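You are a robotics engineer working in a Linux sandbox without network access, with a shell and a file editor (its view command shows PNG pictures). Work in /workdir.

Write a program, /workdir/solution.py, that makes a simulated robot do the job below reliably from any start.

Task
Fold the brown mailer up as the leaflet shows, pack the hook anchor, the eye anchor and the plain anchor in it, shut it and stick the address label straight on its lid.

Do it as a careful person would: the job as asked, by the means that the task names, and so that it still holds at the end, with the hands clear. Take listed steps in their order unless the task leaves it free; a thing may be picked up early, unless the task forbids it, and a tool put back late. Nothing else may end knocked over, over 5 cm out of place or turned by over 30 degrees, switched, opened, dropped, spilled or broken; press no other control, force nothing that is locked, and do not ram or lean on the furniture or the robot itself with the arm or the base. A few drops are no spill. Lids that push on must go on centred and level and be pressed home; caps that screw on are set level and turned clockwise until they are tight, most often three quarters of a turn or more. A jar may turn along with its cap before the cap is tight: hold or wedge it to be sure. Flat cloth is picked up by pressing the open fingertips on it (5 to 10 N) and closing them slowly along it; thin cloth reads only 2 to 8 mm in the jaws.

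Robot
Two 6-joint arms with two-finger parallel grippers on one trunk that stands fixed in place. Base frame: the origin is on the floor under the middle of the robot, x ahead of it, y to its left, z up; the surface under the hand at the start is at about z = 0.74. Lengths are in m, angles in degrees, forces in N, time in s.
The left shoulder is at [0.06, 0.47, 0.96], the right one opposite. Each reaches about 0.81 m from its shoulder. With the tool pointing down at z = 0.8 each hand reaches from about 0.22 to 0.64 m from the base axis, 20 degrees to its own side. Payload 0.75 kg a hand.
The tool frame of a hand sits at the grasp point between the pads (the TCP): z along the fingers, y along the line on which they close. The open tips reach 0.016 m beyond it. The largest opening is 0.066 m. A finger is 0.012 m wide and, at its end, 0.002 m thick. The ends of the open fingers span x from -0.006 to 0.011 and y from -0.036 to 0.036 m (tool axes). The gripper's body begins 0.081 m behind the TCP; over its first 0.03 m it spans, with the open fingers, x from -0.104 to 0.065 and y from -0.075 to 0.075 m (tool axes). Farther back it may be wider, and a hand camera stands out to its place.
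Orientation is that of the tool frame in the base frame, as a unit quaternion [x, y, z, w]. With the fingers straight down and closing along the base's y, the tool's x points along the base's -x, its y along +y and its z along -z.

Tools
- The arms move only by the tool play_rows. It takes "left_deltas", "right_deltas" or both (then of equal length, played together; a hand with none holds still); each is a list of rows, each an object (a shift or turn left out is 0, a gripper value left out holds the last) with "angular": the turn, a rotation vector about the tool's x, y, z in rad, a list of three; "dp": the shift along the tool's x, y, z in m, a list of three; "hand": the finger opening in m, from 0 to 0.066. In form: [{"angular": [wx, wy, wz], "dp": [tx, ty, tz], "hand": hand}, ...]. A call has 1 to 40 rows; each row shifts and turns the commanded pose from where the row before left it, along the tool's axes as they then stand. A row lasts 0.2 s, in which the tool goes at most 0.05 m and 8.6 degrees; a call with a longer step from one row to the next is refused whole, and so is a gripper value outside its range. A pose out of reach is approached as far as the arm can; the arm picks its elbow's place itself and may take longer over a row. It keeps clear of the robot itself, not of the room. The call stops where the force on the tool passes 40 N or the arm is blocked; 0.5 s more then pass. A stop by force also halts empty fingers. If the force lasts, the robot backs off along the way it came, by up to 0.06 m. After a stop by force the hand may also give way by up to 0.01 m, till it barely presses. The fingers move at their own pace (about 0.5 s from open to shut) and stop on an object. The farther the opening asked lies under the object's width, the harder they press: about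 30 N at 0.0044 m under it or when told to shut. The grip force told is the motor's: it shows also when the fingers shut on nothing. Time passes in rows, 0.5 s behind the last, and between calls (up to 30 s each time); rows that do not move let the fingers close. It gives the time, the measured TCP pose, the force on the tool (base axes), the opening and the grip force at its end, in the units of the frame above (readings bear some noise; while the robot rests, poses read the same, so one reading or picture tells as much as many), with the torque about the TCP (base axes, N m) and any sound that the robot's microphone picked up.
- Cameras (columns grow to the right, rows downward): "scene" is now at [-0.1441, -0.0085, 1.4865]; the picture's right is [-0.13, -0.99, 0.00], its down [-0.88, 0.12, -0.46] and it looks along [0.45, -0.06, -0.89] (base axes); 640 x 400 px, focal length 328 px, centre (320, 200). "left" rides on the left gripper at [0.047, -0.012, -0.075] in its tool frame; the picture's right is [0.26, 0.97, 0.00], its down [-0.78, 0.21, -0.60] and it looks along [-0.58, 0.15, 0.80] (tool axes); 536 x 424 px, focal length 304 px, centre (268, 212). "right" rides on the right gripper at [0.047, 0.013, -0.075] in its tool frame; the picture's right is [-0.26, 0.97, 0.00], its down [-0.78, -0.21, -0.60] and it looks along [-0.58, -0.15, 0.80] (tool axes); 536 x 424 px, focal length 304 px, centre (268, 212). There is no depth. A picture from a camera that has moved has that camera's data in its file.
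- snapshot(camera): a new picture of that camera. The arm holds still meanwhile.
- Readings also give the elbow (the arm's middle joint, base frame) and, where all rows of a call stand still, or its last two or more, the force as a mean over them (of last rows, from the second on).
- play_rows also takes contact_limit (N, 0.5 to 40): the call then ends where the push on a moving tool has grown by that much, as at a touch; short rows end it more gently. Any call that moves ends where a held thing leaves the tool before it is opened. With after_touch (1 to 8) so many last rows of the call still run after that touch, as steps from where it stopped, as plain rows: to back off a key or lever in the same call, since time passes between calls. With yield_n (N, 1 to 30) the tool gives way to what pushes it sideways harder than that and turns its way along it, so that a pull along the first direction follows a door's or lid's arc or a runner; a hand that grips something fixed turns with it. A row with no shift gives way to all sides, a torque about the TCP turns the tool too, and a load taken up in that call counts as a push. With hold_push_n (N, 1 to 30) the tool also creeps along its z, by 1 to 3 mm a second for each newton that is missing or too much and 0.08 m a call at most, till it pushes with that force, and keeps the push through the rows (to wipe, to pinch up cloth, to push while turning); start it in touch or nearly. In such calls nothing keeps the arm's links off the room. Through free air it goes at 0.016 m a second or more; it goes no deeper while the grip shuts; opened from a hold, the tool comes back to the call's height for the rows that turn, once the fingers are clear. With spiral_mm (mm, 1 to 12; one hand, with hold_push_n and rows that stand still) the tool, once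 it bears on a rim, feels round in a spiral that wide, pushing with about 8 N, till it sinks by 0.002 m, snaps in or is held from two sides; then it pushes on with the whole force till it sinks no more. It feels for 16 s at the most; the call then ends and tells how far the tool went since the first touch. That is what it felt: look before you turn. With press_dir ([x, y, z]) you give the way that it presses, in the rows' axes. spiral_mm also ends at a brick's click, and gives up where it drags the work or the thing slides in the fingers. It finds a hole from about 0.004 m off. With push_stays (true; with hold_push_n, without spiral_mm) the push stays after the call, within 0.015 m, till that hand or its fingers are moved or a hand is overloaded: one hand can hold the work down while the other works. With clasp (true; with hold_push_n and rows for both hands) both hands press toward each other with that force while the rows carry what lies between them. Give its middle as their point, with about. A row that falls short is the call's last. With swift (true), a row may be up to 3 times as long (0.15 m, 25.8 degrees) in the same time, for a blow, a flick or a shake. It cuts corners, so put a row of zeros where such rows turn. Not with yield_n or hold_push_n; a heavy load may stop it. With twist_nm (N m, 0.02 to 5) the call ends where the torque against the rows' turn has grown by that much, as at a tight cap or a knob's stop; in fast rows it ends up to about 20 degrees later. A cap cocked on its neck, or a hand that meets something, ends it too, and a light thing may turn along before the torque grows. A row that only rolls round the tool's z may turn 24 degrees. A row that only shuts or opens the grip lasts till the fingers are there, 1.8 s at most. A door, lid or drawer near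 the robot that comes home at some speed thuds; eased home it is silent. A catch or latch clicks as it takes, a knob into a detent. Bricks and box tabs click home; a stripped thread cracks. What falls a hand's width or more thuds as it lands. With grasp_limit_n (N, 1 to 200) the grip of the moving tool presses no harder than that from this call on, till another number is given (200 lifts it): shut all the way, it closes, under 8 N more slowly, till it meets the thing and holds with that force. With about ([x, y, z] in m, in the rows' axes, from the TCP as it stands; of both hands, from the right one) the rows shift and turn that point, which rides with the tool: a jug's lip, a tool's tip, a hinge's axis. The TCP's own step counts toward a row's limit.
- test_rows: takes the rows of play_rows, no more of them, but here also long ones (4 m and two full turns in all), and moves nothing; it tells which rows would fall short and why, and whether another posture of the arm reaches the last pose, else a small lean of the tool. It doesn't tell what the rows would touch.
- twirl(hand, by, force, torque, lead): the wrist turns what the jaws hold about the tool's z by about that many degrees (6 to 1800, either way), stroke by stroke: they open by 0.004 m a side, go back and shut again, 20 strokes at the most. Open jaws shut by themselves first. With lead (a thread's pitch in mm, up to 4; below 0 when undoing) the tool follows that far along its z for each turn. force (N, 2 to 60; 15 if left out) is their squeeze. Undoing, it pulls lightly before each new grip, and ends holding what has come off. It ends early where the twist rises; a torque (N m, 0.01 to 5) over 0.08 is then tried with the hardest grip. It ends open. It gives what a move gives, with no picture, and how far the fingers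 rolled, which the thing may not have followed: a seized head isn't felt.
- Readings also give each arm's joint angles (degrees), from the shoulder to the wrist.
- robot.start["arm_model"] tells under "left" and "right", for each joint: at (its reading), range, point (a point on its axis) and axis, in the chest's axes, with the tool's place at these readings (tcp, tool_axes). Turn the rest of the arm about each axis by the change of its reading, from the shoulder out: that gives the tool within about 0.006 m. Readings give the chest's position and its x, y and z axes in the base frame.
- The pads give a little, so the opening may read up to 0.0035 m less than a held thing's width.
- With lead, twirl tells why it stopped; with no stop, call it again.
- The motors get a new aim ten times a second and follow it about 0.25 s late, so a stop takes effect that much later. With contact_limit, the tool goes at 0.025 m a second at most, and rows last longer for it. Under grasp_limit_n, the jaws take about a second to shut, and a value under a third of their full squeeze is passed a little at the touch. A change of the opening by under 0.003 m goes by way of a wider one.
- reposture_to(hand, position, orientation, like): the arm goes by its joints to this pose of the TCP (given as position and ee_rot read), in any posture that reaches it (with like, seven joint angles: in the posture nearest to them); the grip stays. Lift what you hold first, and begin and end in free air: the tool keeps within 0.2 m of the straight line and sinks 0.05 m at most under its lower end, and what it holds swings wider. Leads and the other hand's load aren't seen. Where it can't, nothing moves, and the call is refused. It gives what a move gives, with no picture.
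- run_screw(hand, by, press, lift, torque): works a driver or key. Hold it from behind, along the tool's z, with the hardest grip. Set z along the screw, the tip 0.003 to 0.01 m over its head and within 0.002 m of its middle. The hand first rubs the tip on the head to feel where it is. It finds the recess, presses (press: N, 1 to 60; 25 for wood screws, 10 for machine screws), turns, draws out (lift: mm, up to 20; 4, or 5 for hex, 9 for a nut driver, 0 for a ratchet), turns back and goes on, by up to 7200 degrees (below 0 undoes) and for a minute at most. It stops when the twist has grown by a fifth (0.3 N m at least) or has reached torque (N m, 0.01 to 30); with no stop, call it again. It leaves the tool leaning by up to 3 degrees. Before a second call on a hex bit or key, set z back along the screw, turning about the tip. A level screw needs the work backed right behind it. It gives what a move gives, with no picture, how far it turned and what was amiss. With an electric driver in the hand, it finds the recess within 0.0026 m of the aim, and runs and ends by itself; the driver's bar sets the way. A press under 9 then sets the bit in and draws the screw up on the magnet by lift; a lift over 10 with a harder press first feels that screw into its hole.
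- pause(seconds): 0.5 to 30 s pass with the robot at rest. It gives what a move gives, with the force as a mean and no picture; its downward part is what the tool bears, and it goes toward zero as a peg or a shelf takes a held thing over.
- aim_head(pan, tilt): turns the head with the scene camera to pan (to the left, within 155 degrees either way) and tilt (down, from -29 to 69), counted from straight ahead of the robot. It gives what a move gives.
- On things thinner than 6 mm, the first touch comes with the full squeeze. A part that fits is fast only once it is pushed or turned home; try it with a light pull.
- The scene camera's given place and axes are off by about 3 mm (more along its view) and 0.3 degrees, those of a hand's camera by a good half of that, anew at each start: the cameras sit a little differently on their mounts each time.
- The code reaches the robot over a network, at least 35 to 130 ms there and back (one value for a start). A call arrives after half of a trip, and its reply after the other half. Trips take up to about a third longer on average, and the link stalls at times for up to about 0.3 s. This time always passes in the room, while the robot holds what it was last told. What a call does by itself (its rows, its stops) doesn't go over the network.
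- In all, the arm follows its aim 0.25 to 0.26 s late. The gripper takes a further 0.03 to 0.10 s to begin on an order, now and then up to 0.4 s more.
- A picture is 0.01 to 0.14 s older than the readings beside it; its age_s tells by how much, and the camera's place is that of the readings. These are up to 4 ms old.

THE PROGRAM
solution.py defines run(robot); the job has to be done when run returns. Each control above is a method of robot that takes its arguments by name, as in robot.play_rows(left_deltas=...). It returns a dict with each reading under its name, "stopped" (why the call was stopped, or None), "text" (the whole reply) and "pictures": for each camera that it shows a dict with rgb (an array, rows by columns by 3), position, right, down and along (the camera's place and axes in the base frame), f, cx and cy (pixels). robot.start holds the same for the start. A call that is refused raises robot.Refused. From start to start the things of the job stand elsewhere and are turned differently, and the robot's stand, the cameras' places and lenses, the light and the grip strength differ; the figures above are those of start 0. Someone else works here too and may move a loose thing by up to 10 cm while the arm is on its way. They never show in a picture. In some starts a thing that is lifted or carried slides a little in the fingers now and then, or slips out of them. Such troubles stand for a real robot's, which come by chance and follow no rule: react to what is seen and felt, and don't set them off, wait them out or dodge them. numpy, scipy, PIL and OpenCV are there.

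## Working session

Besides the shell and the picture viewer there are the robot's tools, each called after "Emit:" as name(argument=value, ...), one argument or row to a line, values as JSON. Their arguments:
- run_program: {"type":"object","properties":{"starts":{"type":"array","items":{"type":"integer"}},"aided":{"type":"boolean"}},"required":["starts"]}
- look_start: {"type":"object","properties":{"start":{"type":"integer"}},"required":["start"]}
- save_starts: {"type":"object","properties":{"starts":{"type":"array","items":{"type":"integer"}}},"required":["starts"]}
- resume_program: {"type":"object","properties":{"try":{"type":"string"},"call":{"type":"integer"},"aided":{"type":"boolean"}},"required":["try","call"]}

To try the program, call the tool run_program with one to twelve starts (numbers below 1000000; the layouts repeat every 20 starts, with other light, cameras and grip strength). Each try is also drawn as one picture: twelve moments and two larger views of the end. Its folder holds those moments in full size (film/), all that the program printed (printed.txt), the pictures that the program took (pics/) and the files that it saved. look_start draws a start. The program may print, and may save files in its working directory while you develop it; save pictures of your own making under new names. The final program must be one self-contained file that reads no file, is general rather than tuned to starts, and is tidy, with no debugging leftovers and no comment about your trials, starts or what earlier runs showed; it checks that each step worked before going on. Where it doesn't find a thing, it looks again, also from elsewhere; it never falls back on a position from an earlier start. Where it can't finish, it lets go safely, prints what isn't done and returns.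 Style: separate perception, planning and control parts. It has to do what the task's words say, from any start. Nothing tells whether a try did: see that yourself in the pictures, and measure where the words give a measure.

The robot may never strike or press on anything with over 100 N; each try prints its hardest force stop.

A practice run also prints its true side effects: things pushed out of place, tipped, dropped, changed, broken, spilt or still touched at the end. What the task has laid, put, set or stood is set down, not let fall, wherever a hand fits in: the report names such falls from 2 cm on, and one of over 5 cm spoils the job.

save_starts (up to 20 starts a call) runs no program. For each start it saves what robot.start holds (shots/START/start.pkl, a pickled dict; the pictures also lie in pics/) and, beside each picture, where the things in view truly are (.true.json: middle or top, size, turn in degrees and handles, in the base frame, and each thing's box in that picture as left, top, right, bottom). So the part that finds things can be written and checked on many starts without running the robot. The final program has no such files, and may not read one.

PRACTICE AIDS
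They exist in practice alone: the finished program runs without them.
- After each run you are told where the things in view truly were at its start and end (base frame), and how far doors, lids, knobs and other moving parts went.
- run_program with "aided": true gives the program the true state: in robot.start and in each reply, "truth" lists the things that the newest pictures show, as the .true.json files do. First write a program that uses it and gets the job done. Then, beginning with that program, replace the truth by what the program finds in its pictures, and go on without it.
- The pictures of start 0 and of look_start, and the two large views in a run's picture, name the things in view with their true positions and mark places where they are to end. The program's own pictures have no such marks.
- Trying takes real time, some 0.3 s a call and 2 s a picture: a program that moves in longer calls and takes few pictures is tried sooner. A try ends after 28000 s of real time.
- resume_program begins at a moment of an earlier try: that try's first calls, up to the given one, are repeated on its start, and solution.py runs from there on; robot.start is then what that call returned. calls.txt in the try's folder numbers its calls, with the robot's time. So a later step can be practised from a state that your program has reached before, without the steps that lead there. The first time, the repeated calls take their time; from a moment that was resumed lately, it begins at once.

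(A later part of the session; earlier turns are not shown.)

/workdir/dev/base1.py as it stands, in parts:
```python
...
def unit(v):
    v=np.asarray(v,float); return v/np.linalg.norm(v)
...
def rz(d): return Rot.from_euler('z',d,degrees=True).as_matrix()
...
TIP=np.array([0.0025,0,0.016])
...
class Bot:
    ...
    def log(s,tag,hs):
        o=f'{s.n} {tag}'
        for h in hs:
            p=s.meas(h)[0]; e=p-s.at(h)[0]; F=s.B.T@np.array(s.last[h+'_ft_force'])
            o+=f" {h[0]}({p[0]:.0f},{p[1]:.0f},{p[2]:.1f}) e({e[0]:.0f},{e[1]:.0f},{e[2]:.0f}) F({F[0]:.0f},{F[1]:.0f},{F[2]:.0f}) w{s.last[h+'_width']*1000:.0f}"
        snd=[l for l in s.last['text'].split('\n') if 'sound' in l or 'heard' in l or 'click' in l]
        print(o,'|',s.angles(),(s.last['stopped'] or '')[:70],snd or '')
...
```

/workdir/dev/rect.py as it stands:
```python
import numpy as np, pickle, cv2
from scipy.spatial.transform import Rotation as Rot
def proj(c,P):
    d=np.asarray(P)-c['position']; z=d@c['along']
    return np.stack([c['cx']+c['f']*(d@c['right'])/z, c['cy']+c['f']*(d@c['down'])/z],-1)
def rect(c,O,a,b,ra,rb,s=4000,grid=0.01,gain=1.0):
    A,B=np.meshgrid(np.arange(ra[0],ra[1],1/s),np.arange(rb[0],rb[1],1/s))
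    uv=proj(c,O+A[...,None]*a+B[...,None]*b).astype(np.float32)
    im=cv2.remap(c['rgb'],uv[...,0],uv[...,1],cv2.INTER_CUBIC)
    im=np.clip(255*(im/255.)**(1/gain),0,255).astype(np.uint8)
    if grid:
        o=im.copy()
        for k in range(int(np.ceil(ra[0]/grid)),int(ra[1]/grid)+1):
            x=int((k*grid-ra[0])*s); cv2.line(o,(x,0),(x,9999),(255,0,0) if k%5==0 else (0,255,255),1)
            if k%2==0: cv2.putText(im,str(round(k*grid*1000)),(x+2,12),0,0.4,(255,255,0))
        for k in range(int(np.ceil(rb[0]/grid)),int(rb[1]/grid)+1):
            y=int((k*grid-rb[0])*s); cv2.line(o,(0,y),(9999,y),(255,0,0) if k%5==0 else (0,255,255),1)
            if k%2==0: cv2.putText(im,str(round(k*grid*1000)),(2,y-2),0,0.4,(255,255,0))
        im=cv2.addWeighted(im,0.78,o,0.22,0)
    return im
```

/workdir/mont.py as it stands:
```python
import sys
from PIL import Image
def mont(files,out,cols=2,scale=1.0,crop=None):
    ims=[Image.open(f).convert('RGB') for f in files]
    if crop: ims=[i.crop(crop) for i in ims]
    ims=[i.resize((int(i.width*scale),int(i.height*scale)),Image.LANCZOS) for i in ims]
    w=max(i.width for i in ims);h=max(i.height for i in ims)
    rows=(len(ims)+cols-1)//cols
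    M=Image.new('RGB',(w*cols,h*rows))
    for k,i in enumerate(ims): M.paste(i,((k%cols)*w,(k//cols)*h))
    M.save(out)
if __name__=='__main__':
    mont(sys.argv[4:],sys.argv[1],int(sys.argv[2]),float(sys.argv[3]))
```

Emit:
run_program(
  starts=[18],
)

```text
start 18: the program ran to its end; ended at 50 s after 53 calls; force stops 0; side effects: none; picture: runs/005_start18/film.png
truly, at the start (base frame, m): brown mailer middle [0.323, -0.007, 0.741], turned -89.0 degrees; hook anchor middle [0.396, -0.319, 0.755], turned -90.0 degrees; brown mailer inside top [0.327, -0.006, 0.743], turned -89.0 degrees; eye anchor middle [0.461, -0.319, 0.755], turned -90.0 degrees; plain anchor middle [0.527, -0.3, 0.756], turned -90.0 degrees; address label middle [0.493, 0.302, 0.815], turned -59.0 degrees; brown mailer left outer wall middle [0.321, 0.121, 0.741], turned to -0.0 degrees (shut 90.0, open 0.0); brown mailer left wall top middle [0.321, 0.153, 0.741], turned to 0.0 degrees (shut 90.0, open 0.0); brown mailer left back ear middle [0.406, 0.114, 0.741], turned to 0.0 degrees (shut 90.0, open 0.0); brown mailer left inner wall middle [0.321, 0.185, 0.741], turned to 0.0 degrees (shut 90.0, open 0.0); brown mailer left front ear middle [0.237, 0.112, 0.741], turned to -0.0 degrees (shut 90.0, open 0.0); brown mailer back wall middle [0.408, -0.006, 0.741], turned to -0.0 degrees (shut 90.0, open 0.0); brown mailer front wall middle [0.237, -0.007, 0.741], turned to 0.0 degrees (shut 90.0, open 0.0); brown mailer left lid wing middle [0.492, 0.104, 0.741], turned to 0.0 degrees (shut 90.0, open 0.0); brown mailer lid middle [0.492, -0.005, 0.741], turned to -0.0 degrees (shut 90.0, open 0.0); brown mailer right inner wall middle [0.325, -0.198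, 0.741], turned to 0.0 degrees (shut 90.0, open 0.0)
truly, at the end (base frame, m): brown mailer middle [0.323, -0.007, 0.741], turned -89.0 degrees; hook anchor middle [0.396, -0.319, 0.755], turned -90.0 degrees; brown mailer inside top [0.327, -0.006, 0.743], turned -89.0 degrees; eye anchor middle [0.461, -0.319, 0.755], turned -90.0 degrees; plain anchor middle [0.527, -0.3, 0.756], turned -90.0 degrees; address label middle [0.493, 0.302, 0.815], turned -59.0 degrees; brown mailer right front ear middle [0.24, -0.127, 0.741], turned to -0.0 degrees (shut 90.0, open 0.0)
truly, parts that move: brown mailer left outer wall turns from 90 (shut) to 0 (open) degrees: -0 at the start, -0 to -0 on the way, -0 at the end; brown mailer left wall top turns from 90 (shut) to 0 (open) degrees: 0 at the start, 0 to 0 on the way, 0 at the end; brown mailer left back ear turns from 90 (shut) to 0 (open) degrees: 0 at the start, 0 to 0 on the way, 0 at the end; brown mailer left inner wall turns from 90 (shut) to 0 (open) degrees: 0 at the start, 0 to 0 on the way, 0 at the end; brown mailer left front ear turns from 90 (shut) to 0 (open) degrees: -0 at the start, -0 to -0 on the way, -0 at the end; brown mailer back wall turns from 90 (shut) to 0 (open) degrees: -0 at the start, -0 to -0 on the way, -0 at the end; brown mailer front wall turns from 90 (shut) to 0 (open) degrees: 0 at the start, 0 to 0 on the way, 0 at the end; brown mailer left lid wing turns from 90 (shut) to 0 (open) degrees: 0 at the start, 0 to 0 on the way, 0 at the end
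96.4) e(0,0,0) F(-2,8,3) w66 |   
17 wait |   
18 snap c4 
   !! ["left hand out of reach, approached as far as the arm can: row 1 (row 1: the arm would meet the robot's body; short by 0.038 m and 5.0 degrees)"]
19  l(3,138,96.4) e(0,0,0) F(-2,7,4) w66 |   
20 wait |   
21 snap c5 
   !! ["left hand out of reach, approached as far as the arm can: row 1 (row 1: the arm would meet the robot's body; short by 0.01 m and 7.0 degrees)"]
22  l(3,138,96.5) e(0,0,0) F(-1,7,3) w66 |   
23 wait |   
24 snap c6 
   !! ["left hand out of reach, approached as far as the arm can: row 1 (row 1: the arm would meet the robot's body; short by 0.008 m and 7.0 degrees)"]
25  l(3,138,96.5) e(0,0,0) F(-2,6,3) w66 |   
26 wait |   
27 snap c7 
28  l(2,399,244.7) e(2,-1,-5) F(0,0,-5) w66 |   
29  r(1,-66,194.5) e(1,-6,-5) F(-1,-8,-2) w66 |   
30 wait |   
31 snap c8 
   !! ["right hand out of reach, approached as far as the arm can: row 4 (row 4: the arm would meet the robot's body; short by 0.013 m and 1.0 degrees)"]
32  r(1,-134,100.1) e(0,0,0) F(-1,8,6) w66 |   
33 wait |   
34 snap c9 
   !! ["right hand out of reach, approached as far as the arm can: row 1 (row 1: the arm would meet the robot's body; short by 0.027 m and 0.0 degrees)"]
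35  r(1,-134,100.0) e(0,0,0) F(-0,1,7) w66 |   
36 wait |   
37 snap c10 
   !! ["right hand out of reach, approached as far as the arm can: row 1 (row 1: the arm would meet the robot's body; short by 0.027 m and 1.0 degrees)"]
38  r(1,-134,100.0) e(0,0,0) F(-1,2,8) w66 |   
39 wait |   
40 snap c11 
   !! ["right hand out of reach, approached as far as the arm can: row 1 (row 1: the arm would meet the robot's body; short by 0.034 m and 3.0 degrees)"]
41  r(1,-134,100.0) e(0,0,0) F(-2,1,8) w66 |   
42 wait |   
43 snap c12 
   !! ["right hand out of reach, approached as far as the arm can: row 1 (row 1: the arm would meet the robot's body; short by 0.038 m and 5.0 degrees)"]
44  r(1,-134,100.0) e(0,0,0) F(-1,1,7) w66 |   
45 wait |   
46 snap c13 
   !! ["right hand out of reach, approached as far as the arm can: row 1 (row 1: the arm would meet the robot's body; short by 0.011 m and 7.0 degrees)"]
47  r(1,-134,100.0) e(0,0,0) F(-1,1,7) w66 |   
48 wait |   
49 snap c14 
   !! ["right hand out of reach, approached as far as the arm can: row 1 (row 1: the arm would meet the robot's body; short by 0.009 m and 7.0 degrees)"]
50  r(1,-134,100.1) e(0,0,0) F(-1,1,7) w66 |   
51 wait |   
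52 snap c15 
53  r(3,-403,244.8) e(3,-3,-5) F(4,2,-4) w66 |
```

```bash
cd /workdir/runs/005_start18; head -n 6 printed.txt | cut -c1-250; python3 - <<'E'
import pickle,sys
sys.path.insert(0,'/workdir/dev')
from rect import *
for k in (0,1,9):
    r=pickle.load(open(f'c{k}.pkl','rb')); h='left' if k<8 else 'right'
    print(r[h+'_joint angles'],r[h+'_position'],r[h+'_elbow'])
r=pickle.load(open('s0.pkl','rb')); c=r['pictures']['scene']
def back(c,uv,z):
    d=c['along']+(uv[0]-c['cx'])/c['f']*c['right']+(uv[1]-c['cy'])/c['f']*c['down']; return c['position']+d*(z-c['position'][2])/d[2]
for z in (0.74,0.88,0.9): print(z,back(c,(320,219),z))
E
python3 /workdir/mont.py /workdir/v/a.png 2 1.4 s0.png c0.png c1.png c8.png
```

```text
2  l(3,298,249.8) e(3,-2,-0) F(-0,-6,3) w66 r(3,-399,249.1) e(3,1,-1) F(0,-1,4) w66 |   
3 snap s0 
4  l(3,63,197.4) e(3,3,-3) F(-0,9,-2) w66 |   
5 wait |   
6 snap c0 
   !! ["left hand out of reach, approached as far as the arm can: row 4 (row 4: the arm would meet the robot's body; short by 0.007 m and 0.0 degrees)"]
[88.0, 13.1, 0.0, 95.9, 19.9, 73.0, 81.7] [0.0096, 0.0614, 0.952] [0.0655, 0.343, 1.2409]
[84.3, 10.9, 0.0, 123.9, 31.2, 52.0, 63.4] [0.0106, 0.1428, 0.8499] [0.0707, 0.3573, 1.2427]
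[84.9, 11.0, 0.0, 122.4, 30.5, 52.1, 64.7] [0.0096, -0.1345, 0.8537] [0.0703, -0.3562, 1.2435]
0.74 [ 2.21492517e-01 -6.79822416e-04  7.40000000e-01]
0.88 [ 1.53894182e-01 -5.71516694e-04  8.80000000e-01]
0.9 [ 1.44237277e-01 -5.56044448e-04  9.00000000e-01]
```

View /workdir/v/a.png

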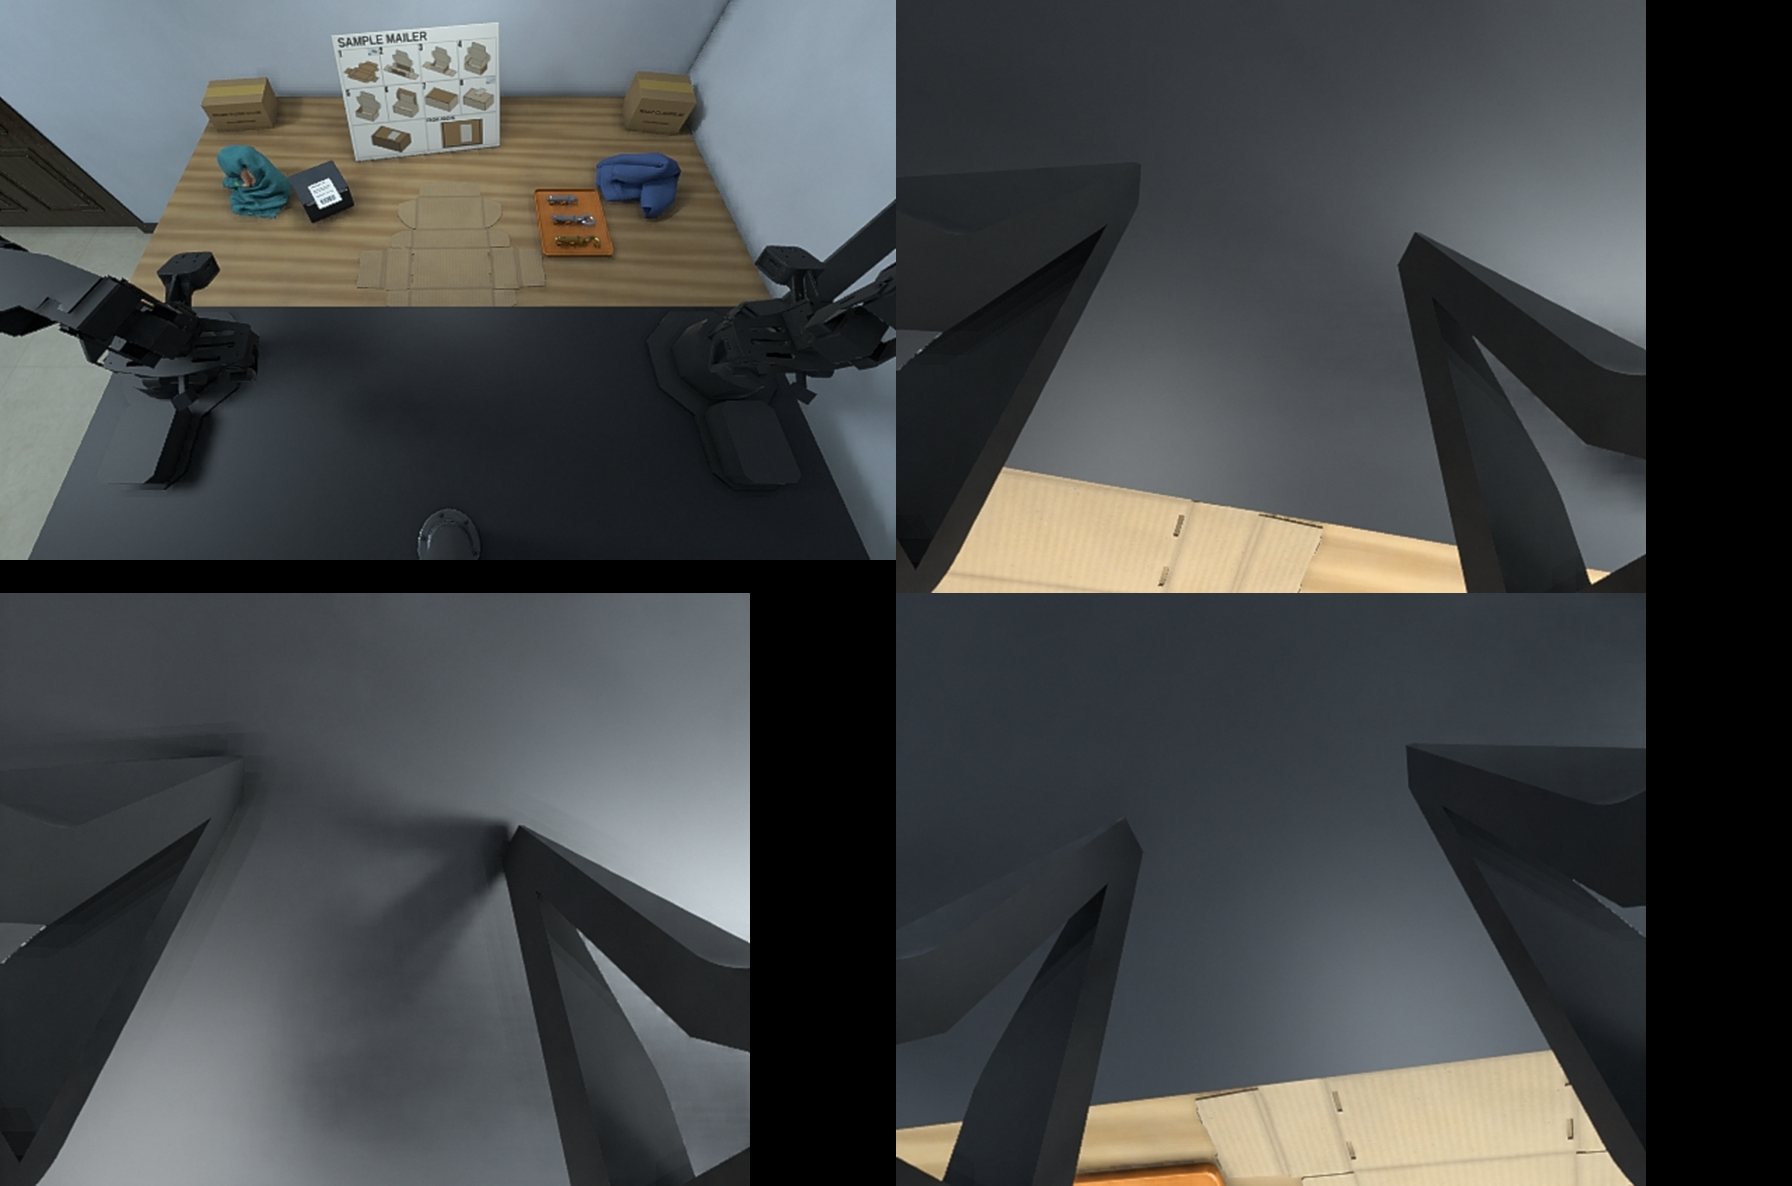

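Emit:
run_program(
  starts=[18],
  aided=true,
)

```text
start 18: the program ran to its end; ended at 62 s after 53 calls; force stops 0; side effects: none; picture: runs/006_start18/film.png
truly, at the start (base frame, m): brown mailer middle [0.323, -0.007, 0.741], turned -89.0 degrees; hook anchor middle [0.396, -0.319, 0.755], turned -90.0 degrees; brown mailer inside top [0.327, -0.006, 0.743], turned -89.0 degrees; eye anchor middle [0.461, -0.319, 0.755], turned -90.0 degrees; plain anchor middle [0.527, -0.3, 0.756], turned -90.0 degrees; address label middle [0.493, 0.302, 0.815], turned -59.0 degrees; brown mailer left outer wall middle [0.321, 0.121, 0.741], turned to -0.0 degrees (shut 90.0, open 0.0); brown mailer left wall top middle [0.321, 0.153, 0.741], turned to 0.0 degrees (shut 90.0, open 0.0); brown mailer left back ear middle [0.406, 0.114, 0.741], turned to 0.0 degrees (shut 90.0, open 0.0); brown mailer left inner wall middle [0.321, 0.185, 0.741], turned to 0.0 degrees (shut 90.0, open 0.0); brown mailer left front ear middle [0.237, 0.112, 0.741], turned to -0.0 degrees (shut 90.0, open 0.0); brown mailer back wall middle [0.408, -0.006, 0.741], turned to -0.0 degrees (shut 90.0, open 0.0); brown mailer front wall middle [0.237, -0.007, 0.741], turned to 0.0 degrees (shut 90.0, open 0.0); brown mailer left lid wing middle [0.492, 0.104, 0.741], turned to 0.0 degrees (shut 90.0, open 0.0); brown mailer lid middle [0.492, -0.005, 0.741], turned to -0.0 degrees (shut 90.0, open 0.0); brown mailer right inner wall middle [0.325, -0.198, 0.741], turned to 0.0 degrees (shut 90.0, open 0.0)
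truly, at the end (base frame, m): brown mailer middle [0.323, -0.007, 0.741], turned -89.0 degrees; hook anchor middle [0.396, -0.319, 0.755], turned -90.0 degrees; brown mailer inside top [0.327, -0.006, 0.743], turned -89.0 degrees; eye anchor middle [0.461, -0.319, 0.755], turned -90.0 degrees; plain anchor middle [0.527, -0.3, 0.756], turned -90.0 degrees; address label middle [0.493, 0.302, 0.815], turned -59.0 degrees; orange sample tray middle [0.46, -0.315, 0.748], turned -90.0 degrees; label feeder middle [0.53, 0.324, 0.777], turned -59.0 degrees; brown mailer right inner wall middle [0.325, -0.198, 0.741], turned to 0.0 degrees (shut 90.0, open 0.0); brown mailer left inner wall middle [0.321, 0.185, 0.741], turned to 0.0 degrees (shut 90.0, open 0.0); brown mailer right wall top middle [0.325, -0.166, 0.741], turned to 0.0 degrees (shut 90.0, open 0.0); brown mailer left wall top middle [0.321, 0.153, 0.741], turned to 0.0 degrees (shut 90.0, open 0.0); blue shorts middle [0.582, -0.509, 0.772]; teal t-shirt middle [0.577, 0.519, 0.777]; brown mailer right outer wall middle [0.324, -0.134, 0.741], turned to -0.0 degrees (shut 90.0, open 0.0); brown mailer left outer wall middle [0.321, 0.121, 0.741], turned to -0.0 degrees (shut 90.0, open 0.0)
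truly, parts that move: brown mailer left outer wall turns from 90 (shut) to 0 (open) degrees: -0 at the start, -0 to -0 on the way, -0 at the end; brown mailer left wall top turns from 90 (shut) to 0 (open) degrees: 0 at the start, 0 to 0 on the way, 0 at the end; brown mailer left back ear turns from 90 (shut) to 0 (open) degrees: 0 at the start, 0 to 0 on the way, 0 at the end; brown mailer left inner wall turns from 90 (shut) to 0 (open) degrees: 0 at the start, 0 to 0 on the way, 0 at the end; brown mailer left front ear turns from 90 (shut) to 0 (open) degrees: -0 at the start, -0 to -0 on the way, -0 at the end; brown mailer back wall turns from 90 (shut) to 0 (open) degrees: -0 at the start, -0 to -0 on the way, -0 at the end; brown mailer front wall turns from 90 (shut) to 0 (open) degrees: 0 at the start, 0 to 0 on the way, 0 at the end; brown mailer left lid wing turns from 90 (shut) to 0 (open) degrees: 0 at the start, 0 to 0 on the way, 0 at the end
,1 y-89 t0) Ro=-0 rbe=0 B=-0 Rt=0 rfe=-0 F=0 Ri=0 rw=0 Lid=-0 Lo=-0  
31 snap c8  box(0,0,1 y-89 t0) Ro=-0 rbe=0 B=-0 Rt=0 rfe=-0 F=0 Ri=0 rw=0 Lid=-0 Lo=-0
32  r(1,-148,85.8) e(1,2,-4) F(6,5,-1) w66 |  box(0,0,1 y-89 t0) Rt=0 Ro=-0 Ri=0 rbe=0 rfe=-0 rw=0 B=-0 F=0 Lid=-0  
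33 wait |  box(0,0,1 y-89 t0) Rt=0 Ro=-0 Ri=0 rbe=0 rfe=-0 rw=0 B=-0 F=0 Lid=-0  
34 snap c9  box(0,0,1 y-89 t0) Rt=0 Ro=-0 Ri=0 rbe=0 rfe=-0 rw=0 B=-0 F=0 Lid=-0
35  r(-57,-33,89.8) e(3,-3,-0) F(-7,-10,1) w66 |  box(0,0,1 y-89 t0) F=0 rfe=-0 Ro=-0 Rt=0 B=-0 rbe=0 lfe=-0 Ri=0 Lo=-0 Lt=0  
36 wait |  box(0,0,1 y-89 t0) F=0 rfe=-0 Ro=-0 Rt=0 B=-0 rbe=0 lfe=-0 Ri=0 Lo=-0 Lt=0  
37 snap c10  box(0,0,1 y-89 t0) F=0 rfe=-0 Ro=-0 Rt=0 B=-0 rbe=0 lfe=-0 Ri=0 Lo=-0 Lt=0
38  r(61,-80,91.3) e(1,-0,1) F(-12,-9,2) w66 |  box(0,0,1 y-89 t0) rbe=0 B=-0 Ro=-0 rw=0 Rt=0 Lid=-0 Ri=0 rfe=-0 F=0 T=-0  
39 wait |  box(0,0,1 y-89 t0) rbe=0 B=-0 Ro=-0 rw=0 Rt=0 Lid=-0 Ri=0 rfe=-0 F=0 T=-0  
40 snap c11  box(0,0,1 y-89 t0) rbe=0 B=-0 Ro=-0 rw=0 Rt=0 Lid=-0 Ri=0 rfe=-0 F=0 T=-0
41  r(128,-61,90.2) e(-2,-1,0) F(-13,-11,1) w66 |  box(0,0,1 y-89 t0) rw=0 Lid=-0 rbe=0 B=-0 T=-0 Ro=-0 Rt=0 lw=0 Ri=0 lbe=0  
42 wait |  box(0,0,1 y-89 t0) rw=0 Lid=-0 B=-0 rbe=0 T=-0 Ro=-0 Rt=0 lw=0 lbe=0 Ri=0  
43 snap c12  box(0,0,1 y-89 t0) rw=0 Lid=-0 B=-0 rbe=0 T=-0 Ro=-0 Rt=0 lw=0 lbe=0 Ri=0
   !! ['right hand out of reach, approached as far as the arm can: row 1 (row 1: joint 2 at its end (1 is at the shoulder); short by 0.012 m and 2.0 degrees)']
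44  r(143,-57,90.4) e(0,0,0) F(-8,-7,2) w66 |  box(0,0,1 y-89 t0) rw=0 Lid=-0 B=-0 rbe=0 T=-0 Ro=-0 lw=0 Rt=0 lbe=0 Ri=0  
45 wait |  box(0,0,1 y-89 t0) rw=0 Lid=-0 B=-0 rbe=0 T=-0 Ro=-0 lw=0 Rt=0 lbe=0 Ri=0  
46 snap c13  box(0,0,1 y-89 t0) rw=0 Lid=-0 B=-0 rbe=0 T=-0 Ro=-0 lw=0 Rt=0 lbe=0 Ri=0
47  r(-0,-59,50.5) e(-0,1,-9) F(7,10,-4) w66 |  box(0,0,1 y-89 t0) Ro=-0 B=-0 rbe=0 Rt=0 F=0 rfe=-0 Ri=0 rw=0 Lid=-0 Lo=-0  
48 wait |  box(0,0,1 y-89 t0) Ro=-0 B=-0 Rt=0 rbe=0 F=0 rfe=-0 Ri=0 rw=0 Lid=-0 Lo=-0  
49 snap c14  box(0,0,1 y-89 t0) Ro=-0 B=-0 Rt=0 rbe=0 F=0 rfe=-0 Ri=0 rw=0 Lid=-0 Lo=-0
50  r(-2,-57,50.0) e(-2,3,-10) F(4,5,-5) w66 |  box(0,0,1 y-89 t0) Ro=-0 Rt=0 rbe=0 B=-0 rfe=-0 F=0 Ri=0 rw=0 Lid=-0 Lo=-0  
51 wait |  box(0,0,1 y-89 t0) Ro=-0 Rt=0 rbe=0 B=-0 rfe=-0 F=0 Ri=0 rw=0 Lid=-0 Lo=-0  
52 snap c15  box(0,0,1 y-89 t0) Ro=-0 Rt=0 rbe=0 B=-0 rfe=-0 F=0 Ri=0 rw=0 Lid=-0 Lo=-0
53  r(-3,-395,241.4) e(-3,5,-9) F(1,1,-5) w66 |  box(0,0,1 y-89 t0) Ri=0 Li=0 Rt=0 Lt=0 Ro=-0 Lo=-0
```

```bash
cd /workdir/runs/006_start18; grep '!!' printed.txt | cut -c1-250; python3 /workdir/mont.py /workdir/v/a.png 4 0.9 c?.png c1?.png
```

```text
   !! ['left hand out of reach, approached as far as the arm can: row 1 (row 1: joint 2 at its end (1 is at the shoulder); short by 0.019 m and 4.0 degrees)']
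   !! ['right hand out of reach, approached as far as the arm can: row 1 (row 1: joint 2 at its end (1 is at the shoulder); short by 0.012 m and 2.0 degrees)']
```

View /workdir/v/a.png

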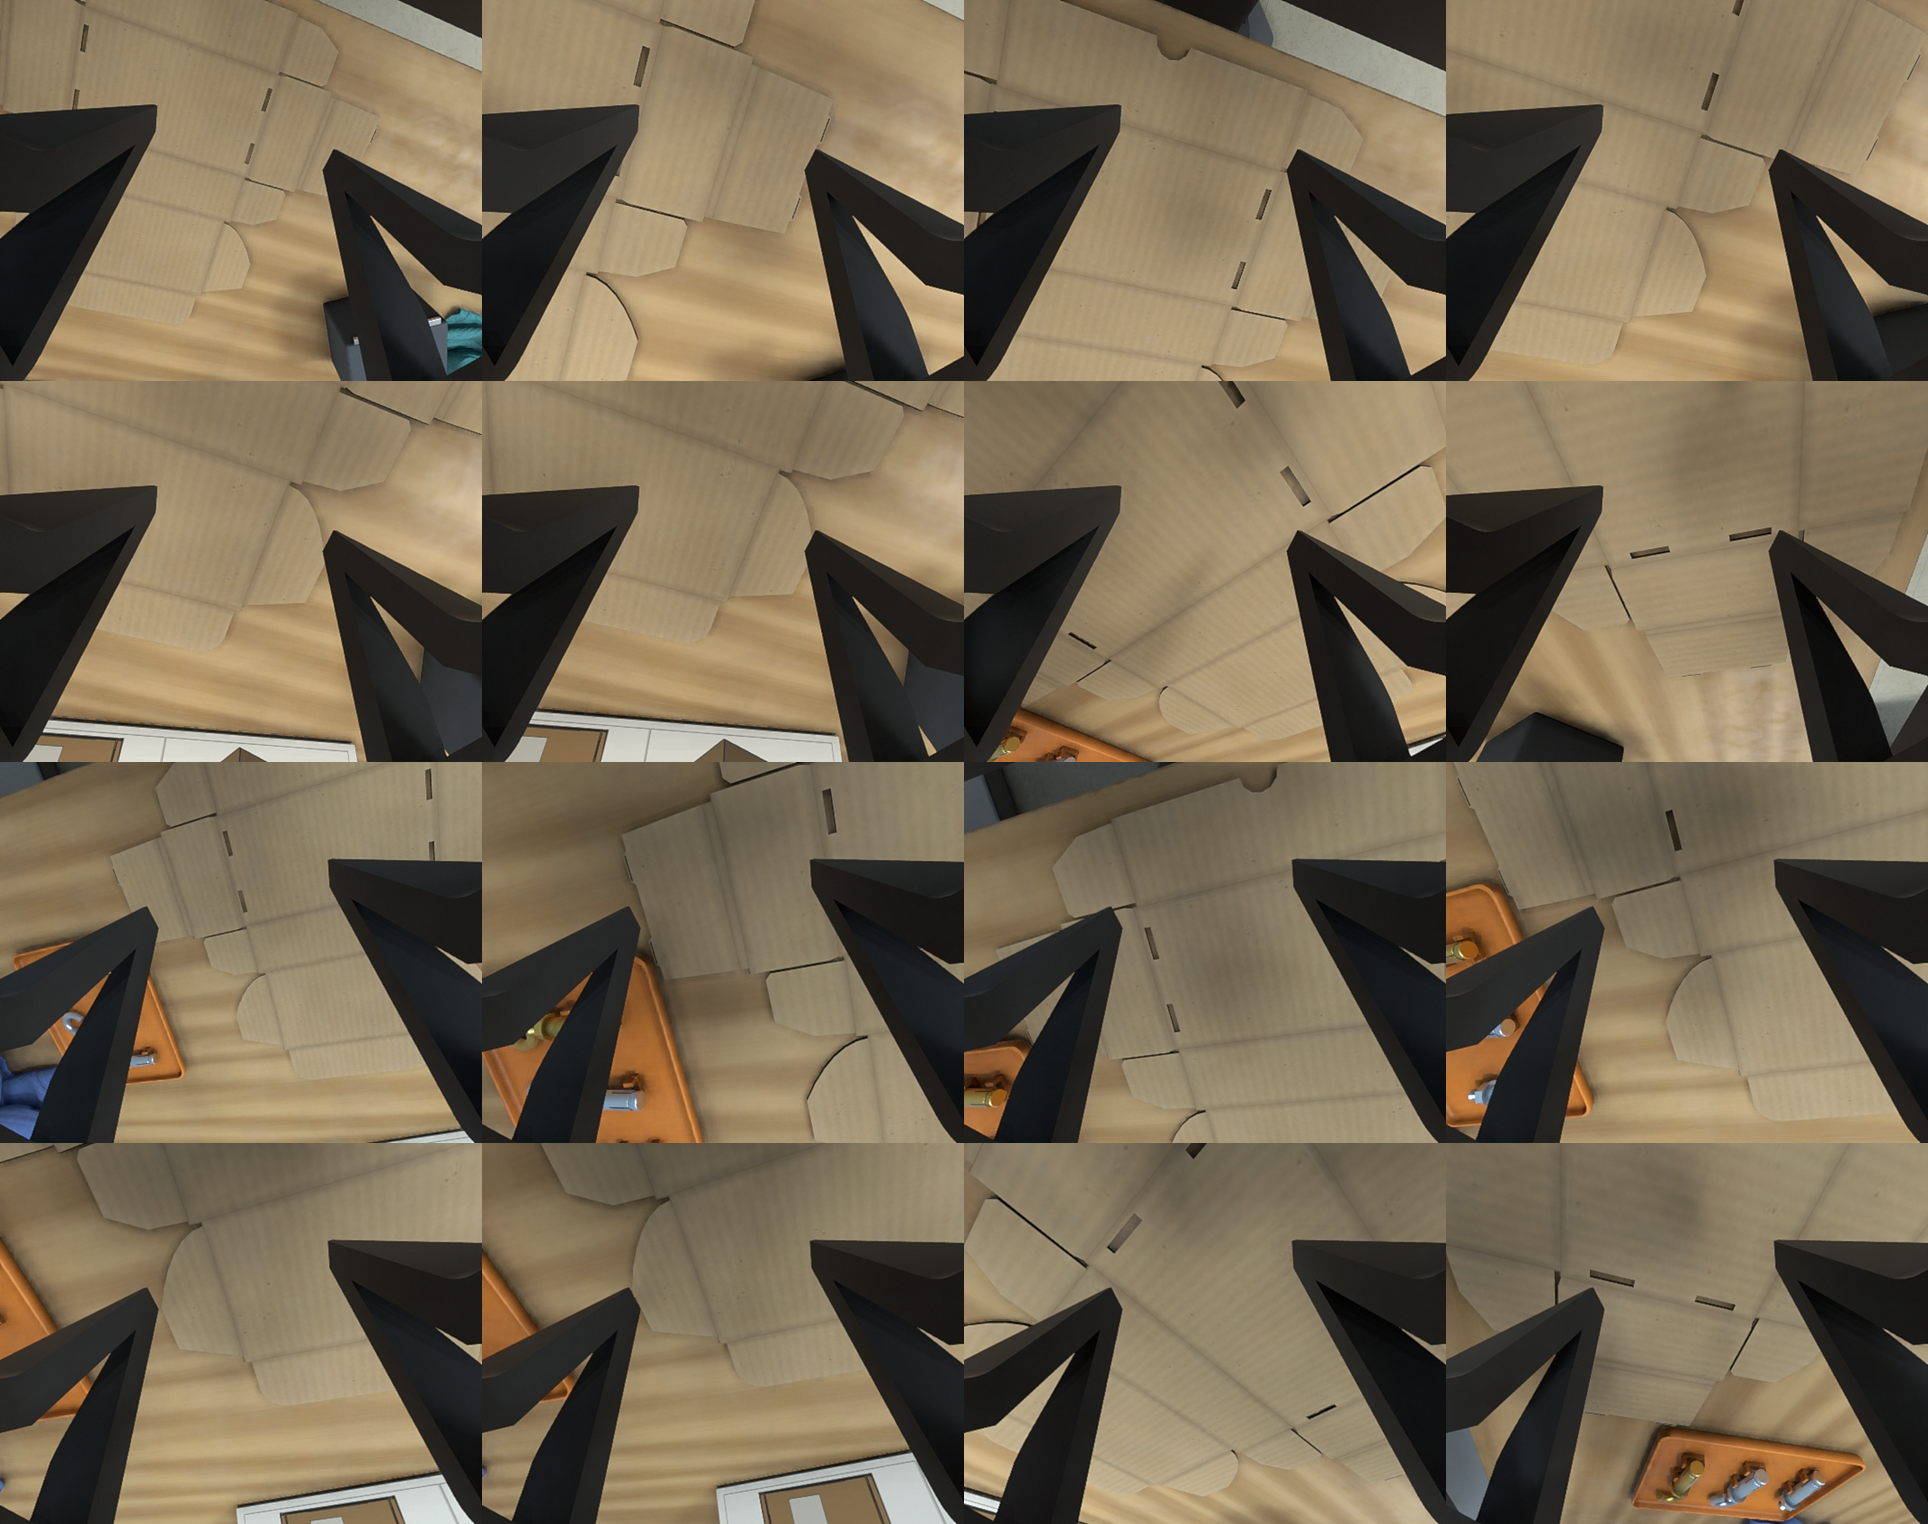

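```bash
cd /workdir; cat > dev/fit0.py <<'E'
import sys; sys.path.insert(0,'/workdir/dev')
from rect import *
from base1 import *
from scipy.ndimage import map_coordinates, gaussian_filter
from scipy.optimize import least_squares
L=[((-56.5,-92),(-56.5,92)),((56.5,-92),(56.5,92)),((114.6,-84),(114.6,84)),((223.7,-75),(223.7,75))]
for s in (1,-1):
    L+=[((-52,s*98.3),(52,s*98.3)),((-110,s*95),(-62,s*95)),((62,s*95),(110,s*95)),((122,s*87),(218,s*87)),((-48,s*159.8),(48,s*159.8))]
def camof(c,O,B):
    R=np.column_stack([c['right'],c['down'],c['along']]); U,_,V=np.linalg.svd(R)
    return B.T@(c['position']-O)*1000,B.T@U@V
def pr(c,t,R,P):
    q=(P-t)@R; return q[...,:2]/q[...,2:]*c['f']+[c['cx']-0.5,c['cy']-0.5]
def fit(c,t,R,verbose=False):
    g=c['rgb'].astype(np.float32).mean(2); dark=cv2.dilate((gaussian_filter(g,1)<60).astype(np.uint8),np.ones((9,9)))
    dark=cv2.morphologyEx((g<60).astype(np.uint8),cv2.MORPH_OPEN,np.ones((9,9))); dark=cv2.dilate(dark,np.ones((13,13)))
    lg=np.log(g+5)
    for rng in (16,10,5,3):
        P=[];N=[];Q=[]
        for a,b in L:
            a=np.array(a+(3,));b=np.array(b+(3,)); n=max(1,int(np.linalg.norm(b-a)/16)); d=unit(b-a); nn=np.array([-d[1],d[0],0])
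            wide=abs(a[1])>150
            for i in range(n):
                m=a+(b-a)*(i+.5)/n
                off=np.arange(-rng-8,rng+8.01,0.25)
                G=m+off[:,None,None]*nn+np.linspace(-7,7,15)[None,:,None]*d
                if ((G-t)@R)[...,2].min()<20: continue
                uv=pr(c,t,R,G)
                ok=(uv[...,0]>1)&(uv[...,0]<g.shape[1]-2)&(uv[...,1]>1)&(uv[...,1]<g.shape[0]-2)
                if not ok.all() or map_coordinates(dark,[uv[...,1],uv[...,0]],order=0).any(): continue
                pf=np.median(map_coordinates(lg,[uv[...,1],uv[...,0]],order=1),1)
                r=gaussian_filter(pf,14)-gaussian_filter(pf,4)
                if wide: r=(np.roll(r,13)+np.roll(r,-13))/2
                r=np.minimum(r,0.06)*(abs(off)<=rng)*(1-0.3*(off/rng)**2); j=r.argmax()
                if r[j]<0.008: continue
                P.append(m);N.append(nn);Q.append(pr(c,t,R,m+off[j]*nn))
        P,N,Q=map(np.array,(P,N,Q)); t0,R0=t,R
        if len(P)<6: return t,R,None
        def res(x):
            Rn=Rot.from_rotvec(x[3:]/100).as_matrix()@R0; tn=t0+x[:3]
            d=np.c_[(Q-[c['cx']-.5,c['cy']-.5])/c['f'],np.ones(len(Q))]@Rn.T
            X=tn+d*((3-tn[2])/d[:,2])[:,None]
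            return np.r_[((X-P)*N).sum(1),x*0.03]
        s=least_squares(res,np.zeros(6),loss='cauchy',f_scale=rng/6); x=s.x
        t=t0+x[:3];R=Rot.from_rotvec(x[3:]/100).as_matrix()@R0
    return t,R,(len(P),np.median(abs(s.fun[:-6])))
if __name__=='__main__':
    O=np.array([0.3229,-0.0068,0.74]);B=rz(0.7)
    acc=[];
    for k in range(16):
        r=pickle.load(open(f'/workdir/runs/006_start18/c{k}.pkl','rb')); h='left' if k<8 else 'right'; c=r['pictures'][h]
        t0,R0=camof(c,O,B); t,R,q=fit(c,t0,R0)
        Rt=B.T@Rot.from_quat(r[h+'_ee_rot']).as_matrix(); tip=B.T@(np.array(r[h+'_position'])-O)*1000+Rt@TIP*1000
        D=R@R0.T
        print(k,q,'tip err',np.round(t+D@(tip-t0)-tip,1),'rot',np.round(np.degrees(Rot.from_matrix(D).as_rotvec()),1),r[h+'_joint angles'])
        if k in (1,2,3,4,9,10,11,12):
            U,V=np.meshgrid(np.arange(-130,290,0.25),np.arange(-10,240,0.25))
            uv=pr(c,t,R,np.stack([U,V*(1 if k<8 else -1),U*0+3],-1)).astype(np.float32)
            im=cv2.remap(c['rgb'],uv[...,0],uv[...,1],cv2.INTER_CUBIC).astype(np.float32)
            d=np.sqrt((U-t[0])**2+(V-abs(t[1]))**2+t[2]**2)
            m=cv2.erode(cv2.morphologyEx((im.mean(2)>70).astype(np.uint8),cv2.MORPH_CLOSE,np.ones((35,35))),np.ones((15,15)))
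            acc.append((im,m*(150/d)**6))
    im=sum(a*w[...,None] for a,w in acc)/(sum(w for a,w in acc)[...,None]+1e-9)
    im=np.clip((im-110)*2.0+100,0,255).astype(np.uint8); o=im.copy()
    for u in range(-130,290,10):
        x=(u+130)*4; cv2.line(o,(x,0),(x,2000),(0,0,255) if u%50 else (255,0,0)); cv2.putText(im,str(u),(x+1,10),0,0.35,(255,255,0))
    for v in range(-10,240,10):
        y=(v+10)*4; cv2.line(o,(0,y),(2000,y),(0,0,255) if v%50 else (255,0,0)); cv2.putText(im,str(v),(1,y-1),0,0.35,(255,255,0))
    Image.fromarray(cv2.addWeighted(im,.85,o,.15,0)).save('/workdir/v/a.png')
E
python3 dev/fit0.py
```

```text
0 (54, np.float64(0.03045665100474082)) tip err [-1.2 -4.9  1.6] rot [0.1 0.4 3.4] [50.6, 39.4, 0.0, 52.6, 15.8, 100.1, 52.4]
1 (11, np.float64(0.10919573961922424)) tip err [  7.3  -1.  -13. ] rot [-0.8 -4.5  3.1] [42.7, 35.2, 0.0, 84.3, 17.2, 79.8, 37.7]
2 (30, np.float64(0.04235432787908877)) tip err [-1.3 -5.1  1. ] rot [0.6 0.2 3.7] [56.5, 44.6, 0.0, 66.3, 20.7, 83.5, 52.0]
3 (29, np.float64(0.05086117027181558)) tip err [-0.7 -3.1  1.5] rot [-0.5  0.4  3.6] [44.9, 49.8, 0.0, 54.6, 14.2, 89.8, 44.2]
4 (21, np.float64(0.03606782471160841)) tip err [-0.6 -2.8  1.2] rot [-0.8  0.5  3.3] [43.9, 65.9, 0.0, 20.9, 7.5, 99.9, 45.2]
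5 (18, np.float64(0.04492765255279352)) tip err [ 2.  -5.3  2.7] rot [-0.5  1.1  3.5] [43.9, 69.6, 0.0, 13.5, 6.6, 103.1, 45.8]
6 (34, np.float64(0.07649529280263323)) tip err [-3.4 -3.3  0.8] rot [-0.9  0.1  3.8] [57.8, 39.8, 0.0, 79.8, -0.6, 61.6, -0.2]
7 (14, np.float64(0.0526250283805183)) tip err [-0.8 -3.   0.1] rot [-1.   0.4  4.1] [57.8, 39.2, 0.0, 80.9, -0.3, 60.7, 118.4]
8 (46, np.float64(0.04668666214410422)) tip err [ 6.1 -1.7 -3.5] rot [-1.9 -1.1 -0.7] [49.8, 37.3, 0.0, 56.9, 14.6, 99.2, 49.4]
9 (11, np.float64(0.1768916869970525)) tip err [  8.5  -6.4 -13.5] rot [-0.5 -4.8  0.2] [41.6, 34.9, 0.0, 85.5, 15.6, 79.7, 35.1]
10 (31, np.float64(0.055135497546388024)) tip err [ 5.3 -3.1 -4.4] rot [-1.9 -1.3 -0.1] [55.5, 43.1, 0.0, 69.1, 19.4, 83.5, 49.5]
11 (27, np.float64(0.09323992015460192)) tip err [ 5.4 -1.7 -3.5] rot [-2.3 -1.  -0.4] [43.9, 49.7, 0.0, 54.8, 13.3, 90.7, 41.4]
12 (18, np.float64(0.04733602333176634)) tip err [ 4.6 -1.3 -3.5] rot [-2.  -1.6 -0.9] [43.1, 63.6, 0.0, 25.9, 6.6, 98.1, 42.3]
13 (13, np.float64(0.04632308405228969)) tip err [ 2.  -3.  -4.6] rot [-1.2 -2.9 -0.6] [43.2, 68.2, 0.0, 16.4, 4.8, 100.9, 43.2]
14 (35, np.float64(0.06042061931378129)) tip err [ 3.9  1.3 -0.4] rot [-1.6 -1.1 -0. ] [57.1, 37.6, 0.0, 83.7, -0.7, 59.3, -3.7]
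15 (15, np.float64(0.04558534194231356)) tip err [ 3.8 -4.5 -1.1] rot [-1.2 -1.8  0.1] [57.1, 37.2, 0.0, 84.3, -0.6, 59.3, 115.8]
```

View /workdir/v/a.png

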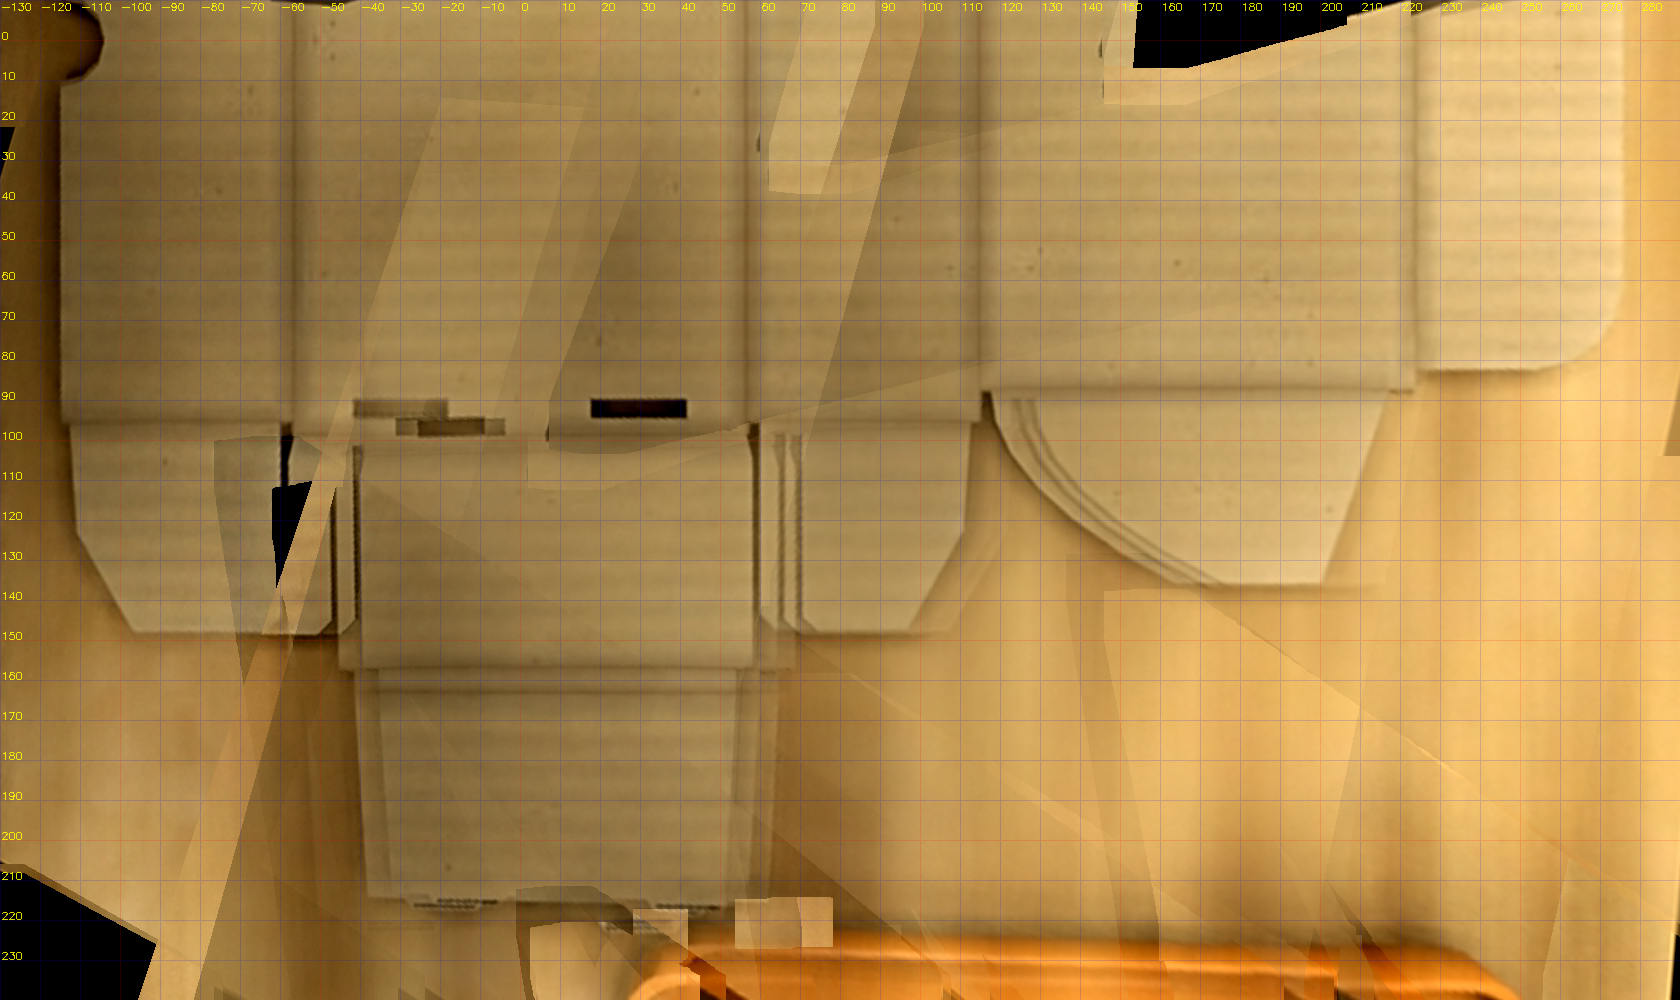

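```bash
cd /workdir; python3 - <<'E'
import pickle,numpy as np
np.set_printoptions(precision=4,suppress=True,linewidth=200)
from scipy.spatial.transform import Rotation as Rot
from scipy.optimize import least_squares
def fk(q,sh,s,L):
    # q: yaw, shoulder, elbow, roll, pitch, roll
    q=np.radians(q)
    R=Rot.from_euler('z',s*q[0]).as_matrix(); p=np.array(sh,float)
    R=R@Rot.from_euler('y',q[1]).as_matrix(); p=p+R@[L[0],0,L[1]]
    R=R@Rot.from_euler('y',q[2]+L[4]).as_matrix(); p=p+R@[0,0,L[2]]
    R=R@Rot.from_euler('z',-s*-q[3]).as_matrix()@Rot.from_euler('y',q[4]+L[5]).as_matrix()@Rot.from_euler('z',s*q[5]).as_matrix()
    return p+R@[0,0,L[3]],R
D=[]
for i in range(20):
    d=pickle.load(open(f'shots/{i}/start.pkl','rb'))
    for h in('left','right'): D.append((h,d[h+'_joint angles'],d[h+'_position'],d[h+'_ee_rot']))
for k in range(16):
    d=pickle.load(open(f'runs/006_start18/c{k}.pkl','rb'))
    for h in('left','right'): D.append((h,d[h+'_joint angles'],d[h+'_position'],d[h+'_ee_rot']))
def res(L):
    o=[]
    for h,q,p,e in D:
        s=-1 if h=='left' else 1
        P,R=fk(np.delete(q,2),[.06,-s*.47,.96],s,L)
        o+=list((P-p)*1000)+list(np.degrees(Rot.from_matrix(R.T@Rot.from_quat(e).as_matrix()).as_rotvec()))
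    return np.array(o)
s=least_squares(res,[0.06,0.3,0.3,0.2,0,0]); print(s.x, s.fun.reshape(-1,6).std(0), abs(s.fun.reshape(-1,6)).max(0))
E
```

```text
[ 0.0595  0.3     0.3     0.2    -0.0005  0.0001] [0.2415 0.2054 0.2784 0.0676 0.06   0.0672] [0.6158 0.4832 0.7682 0.1646 0.1598 0.1606]
```

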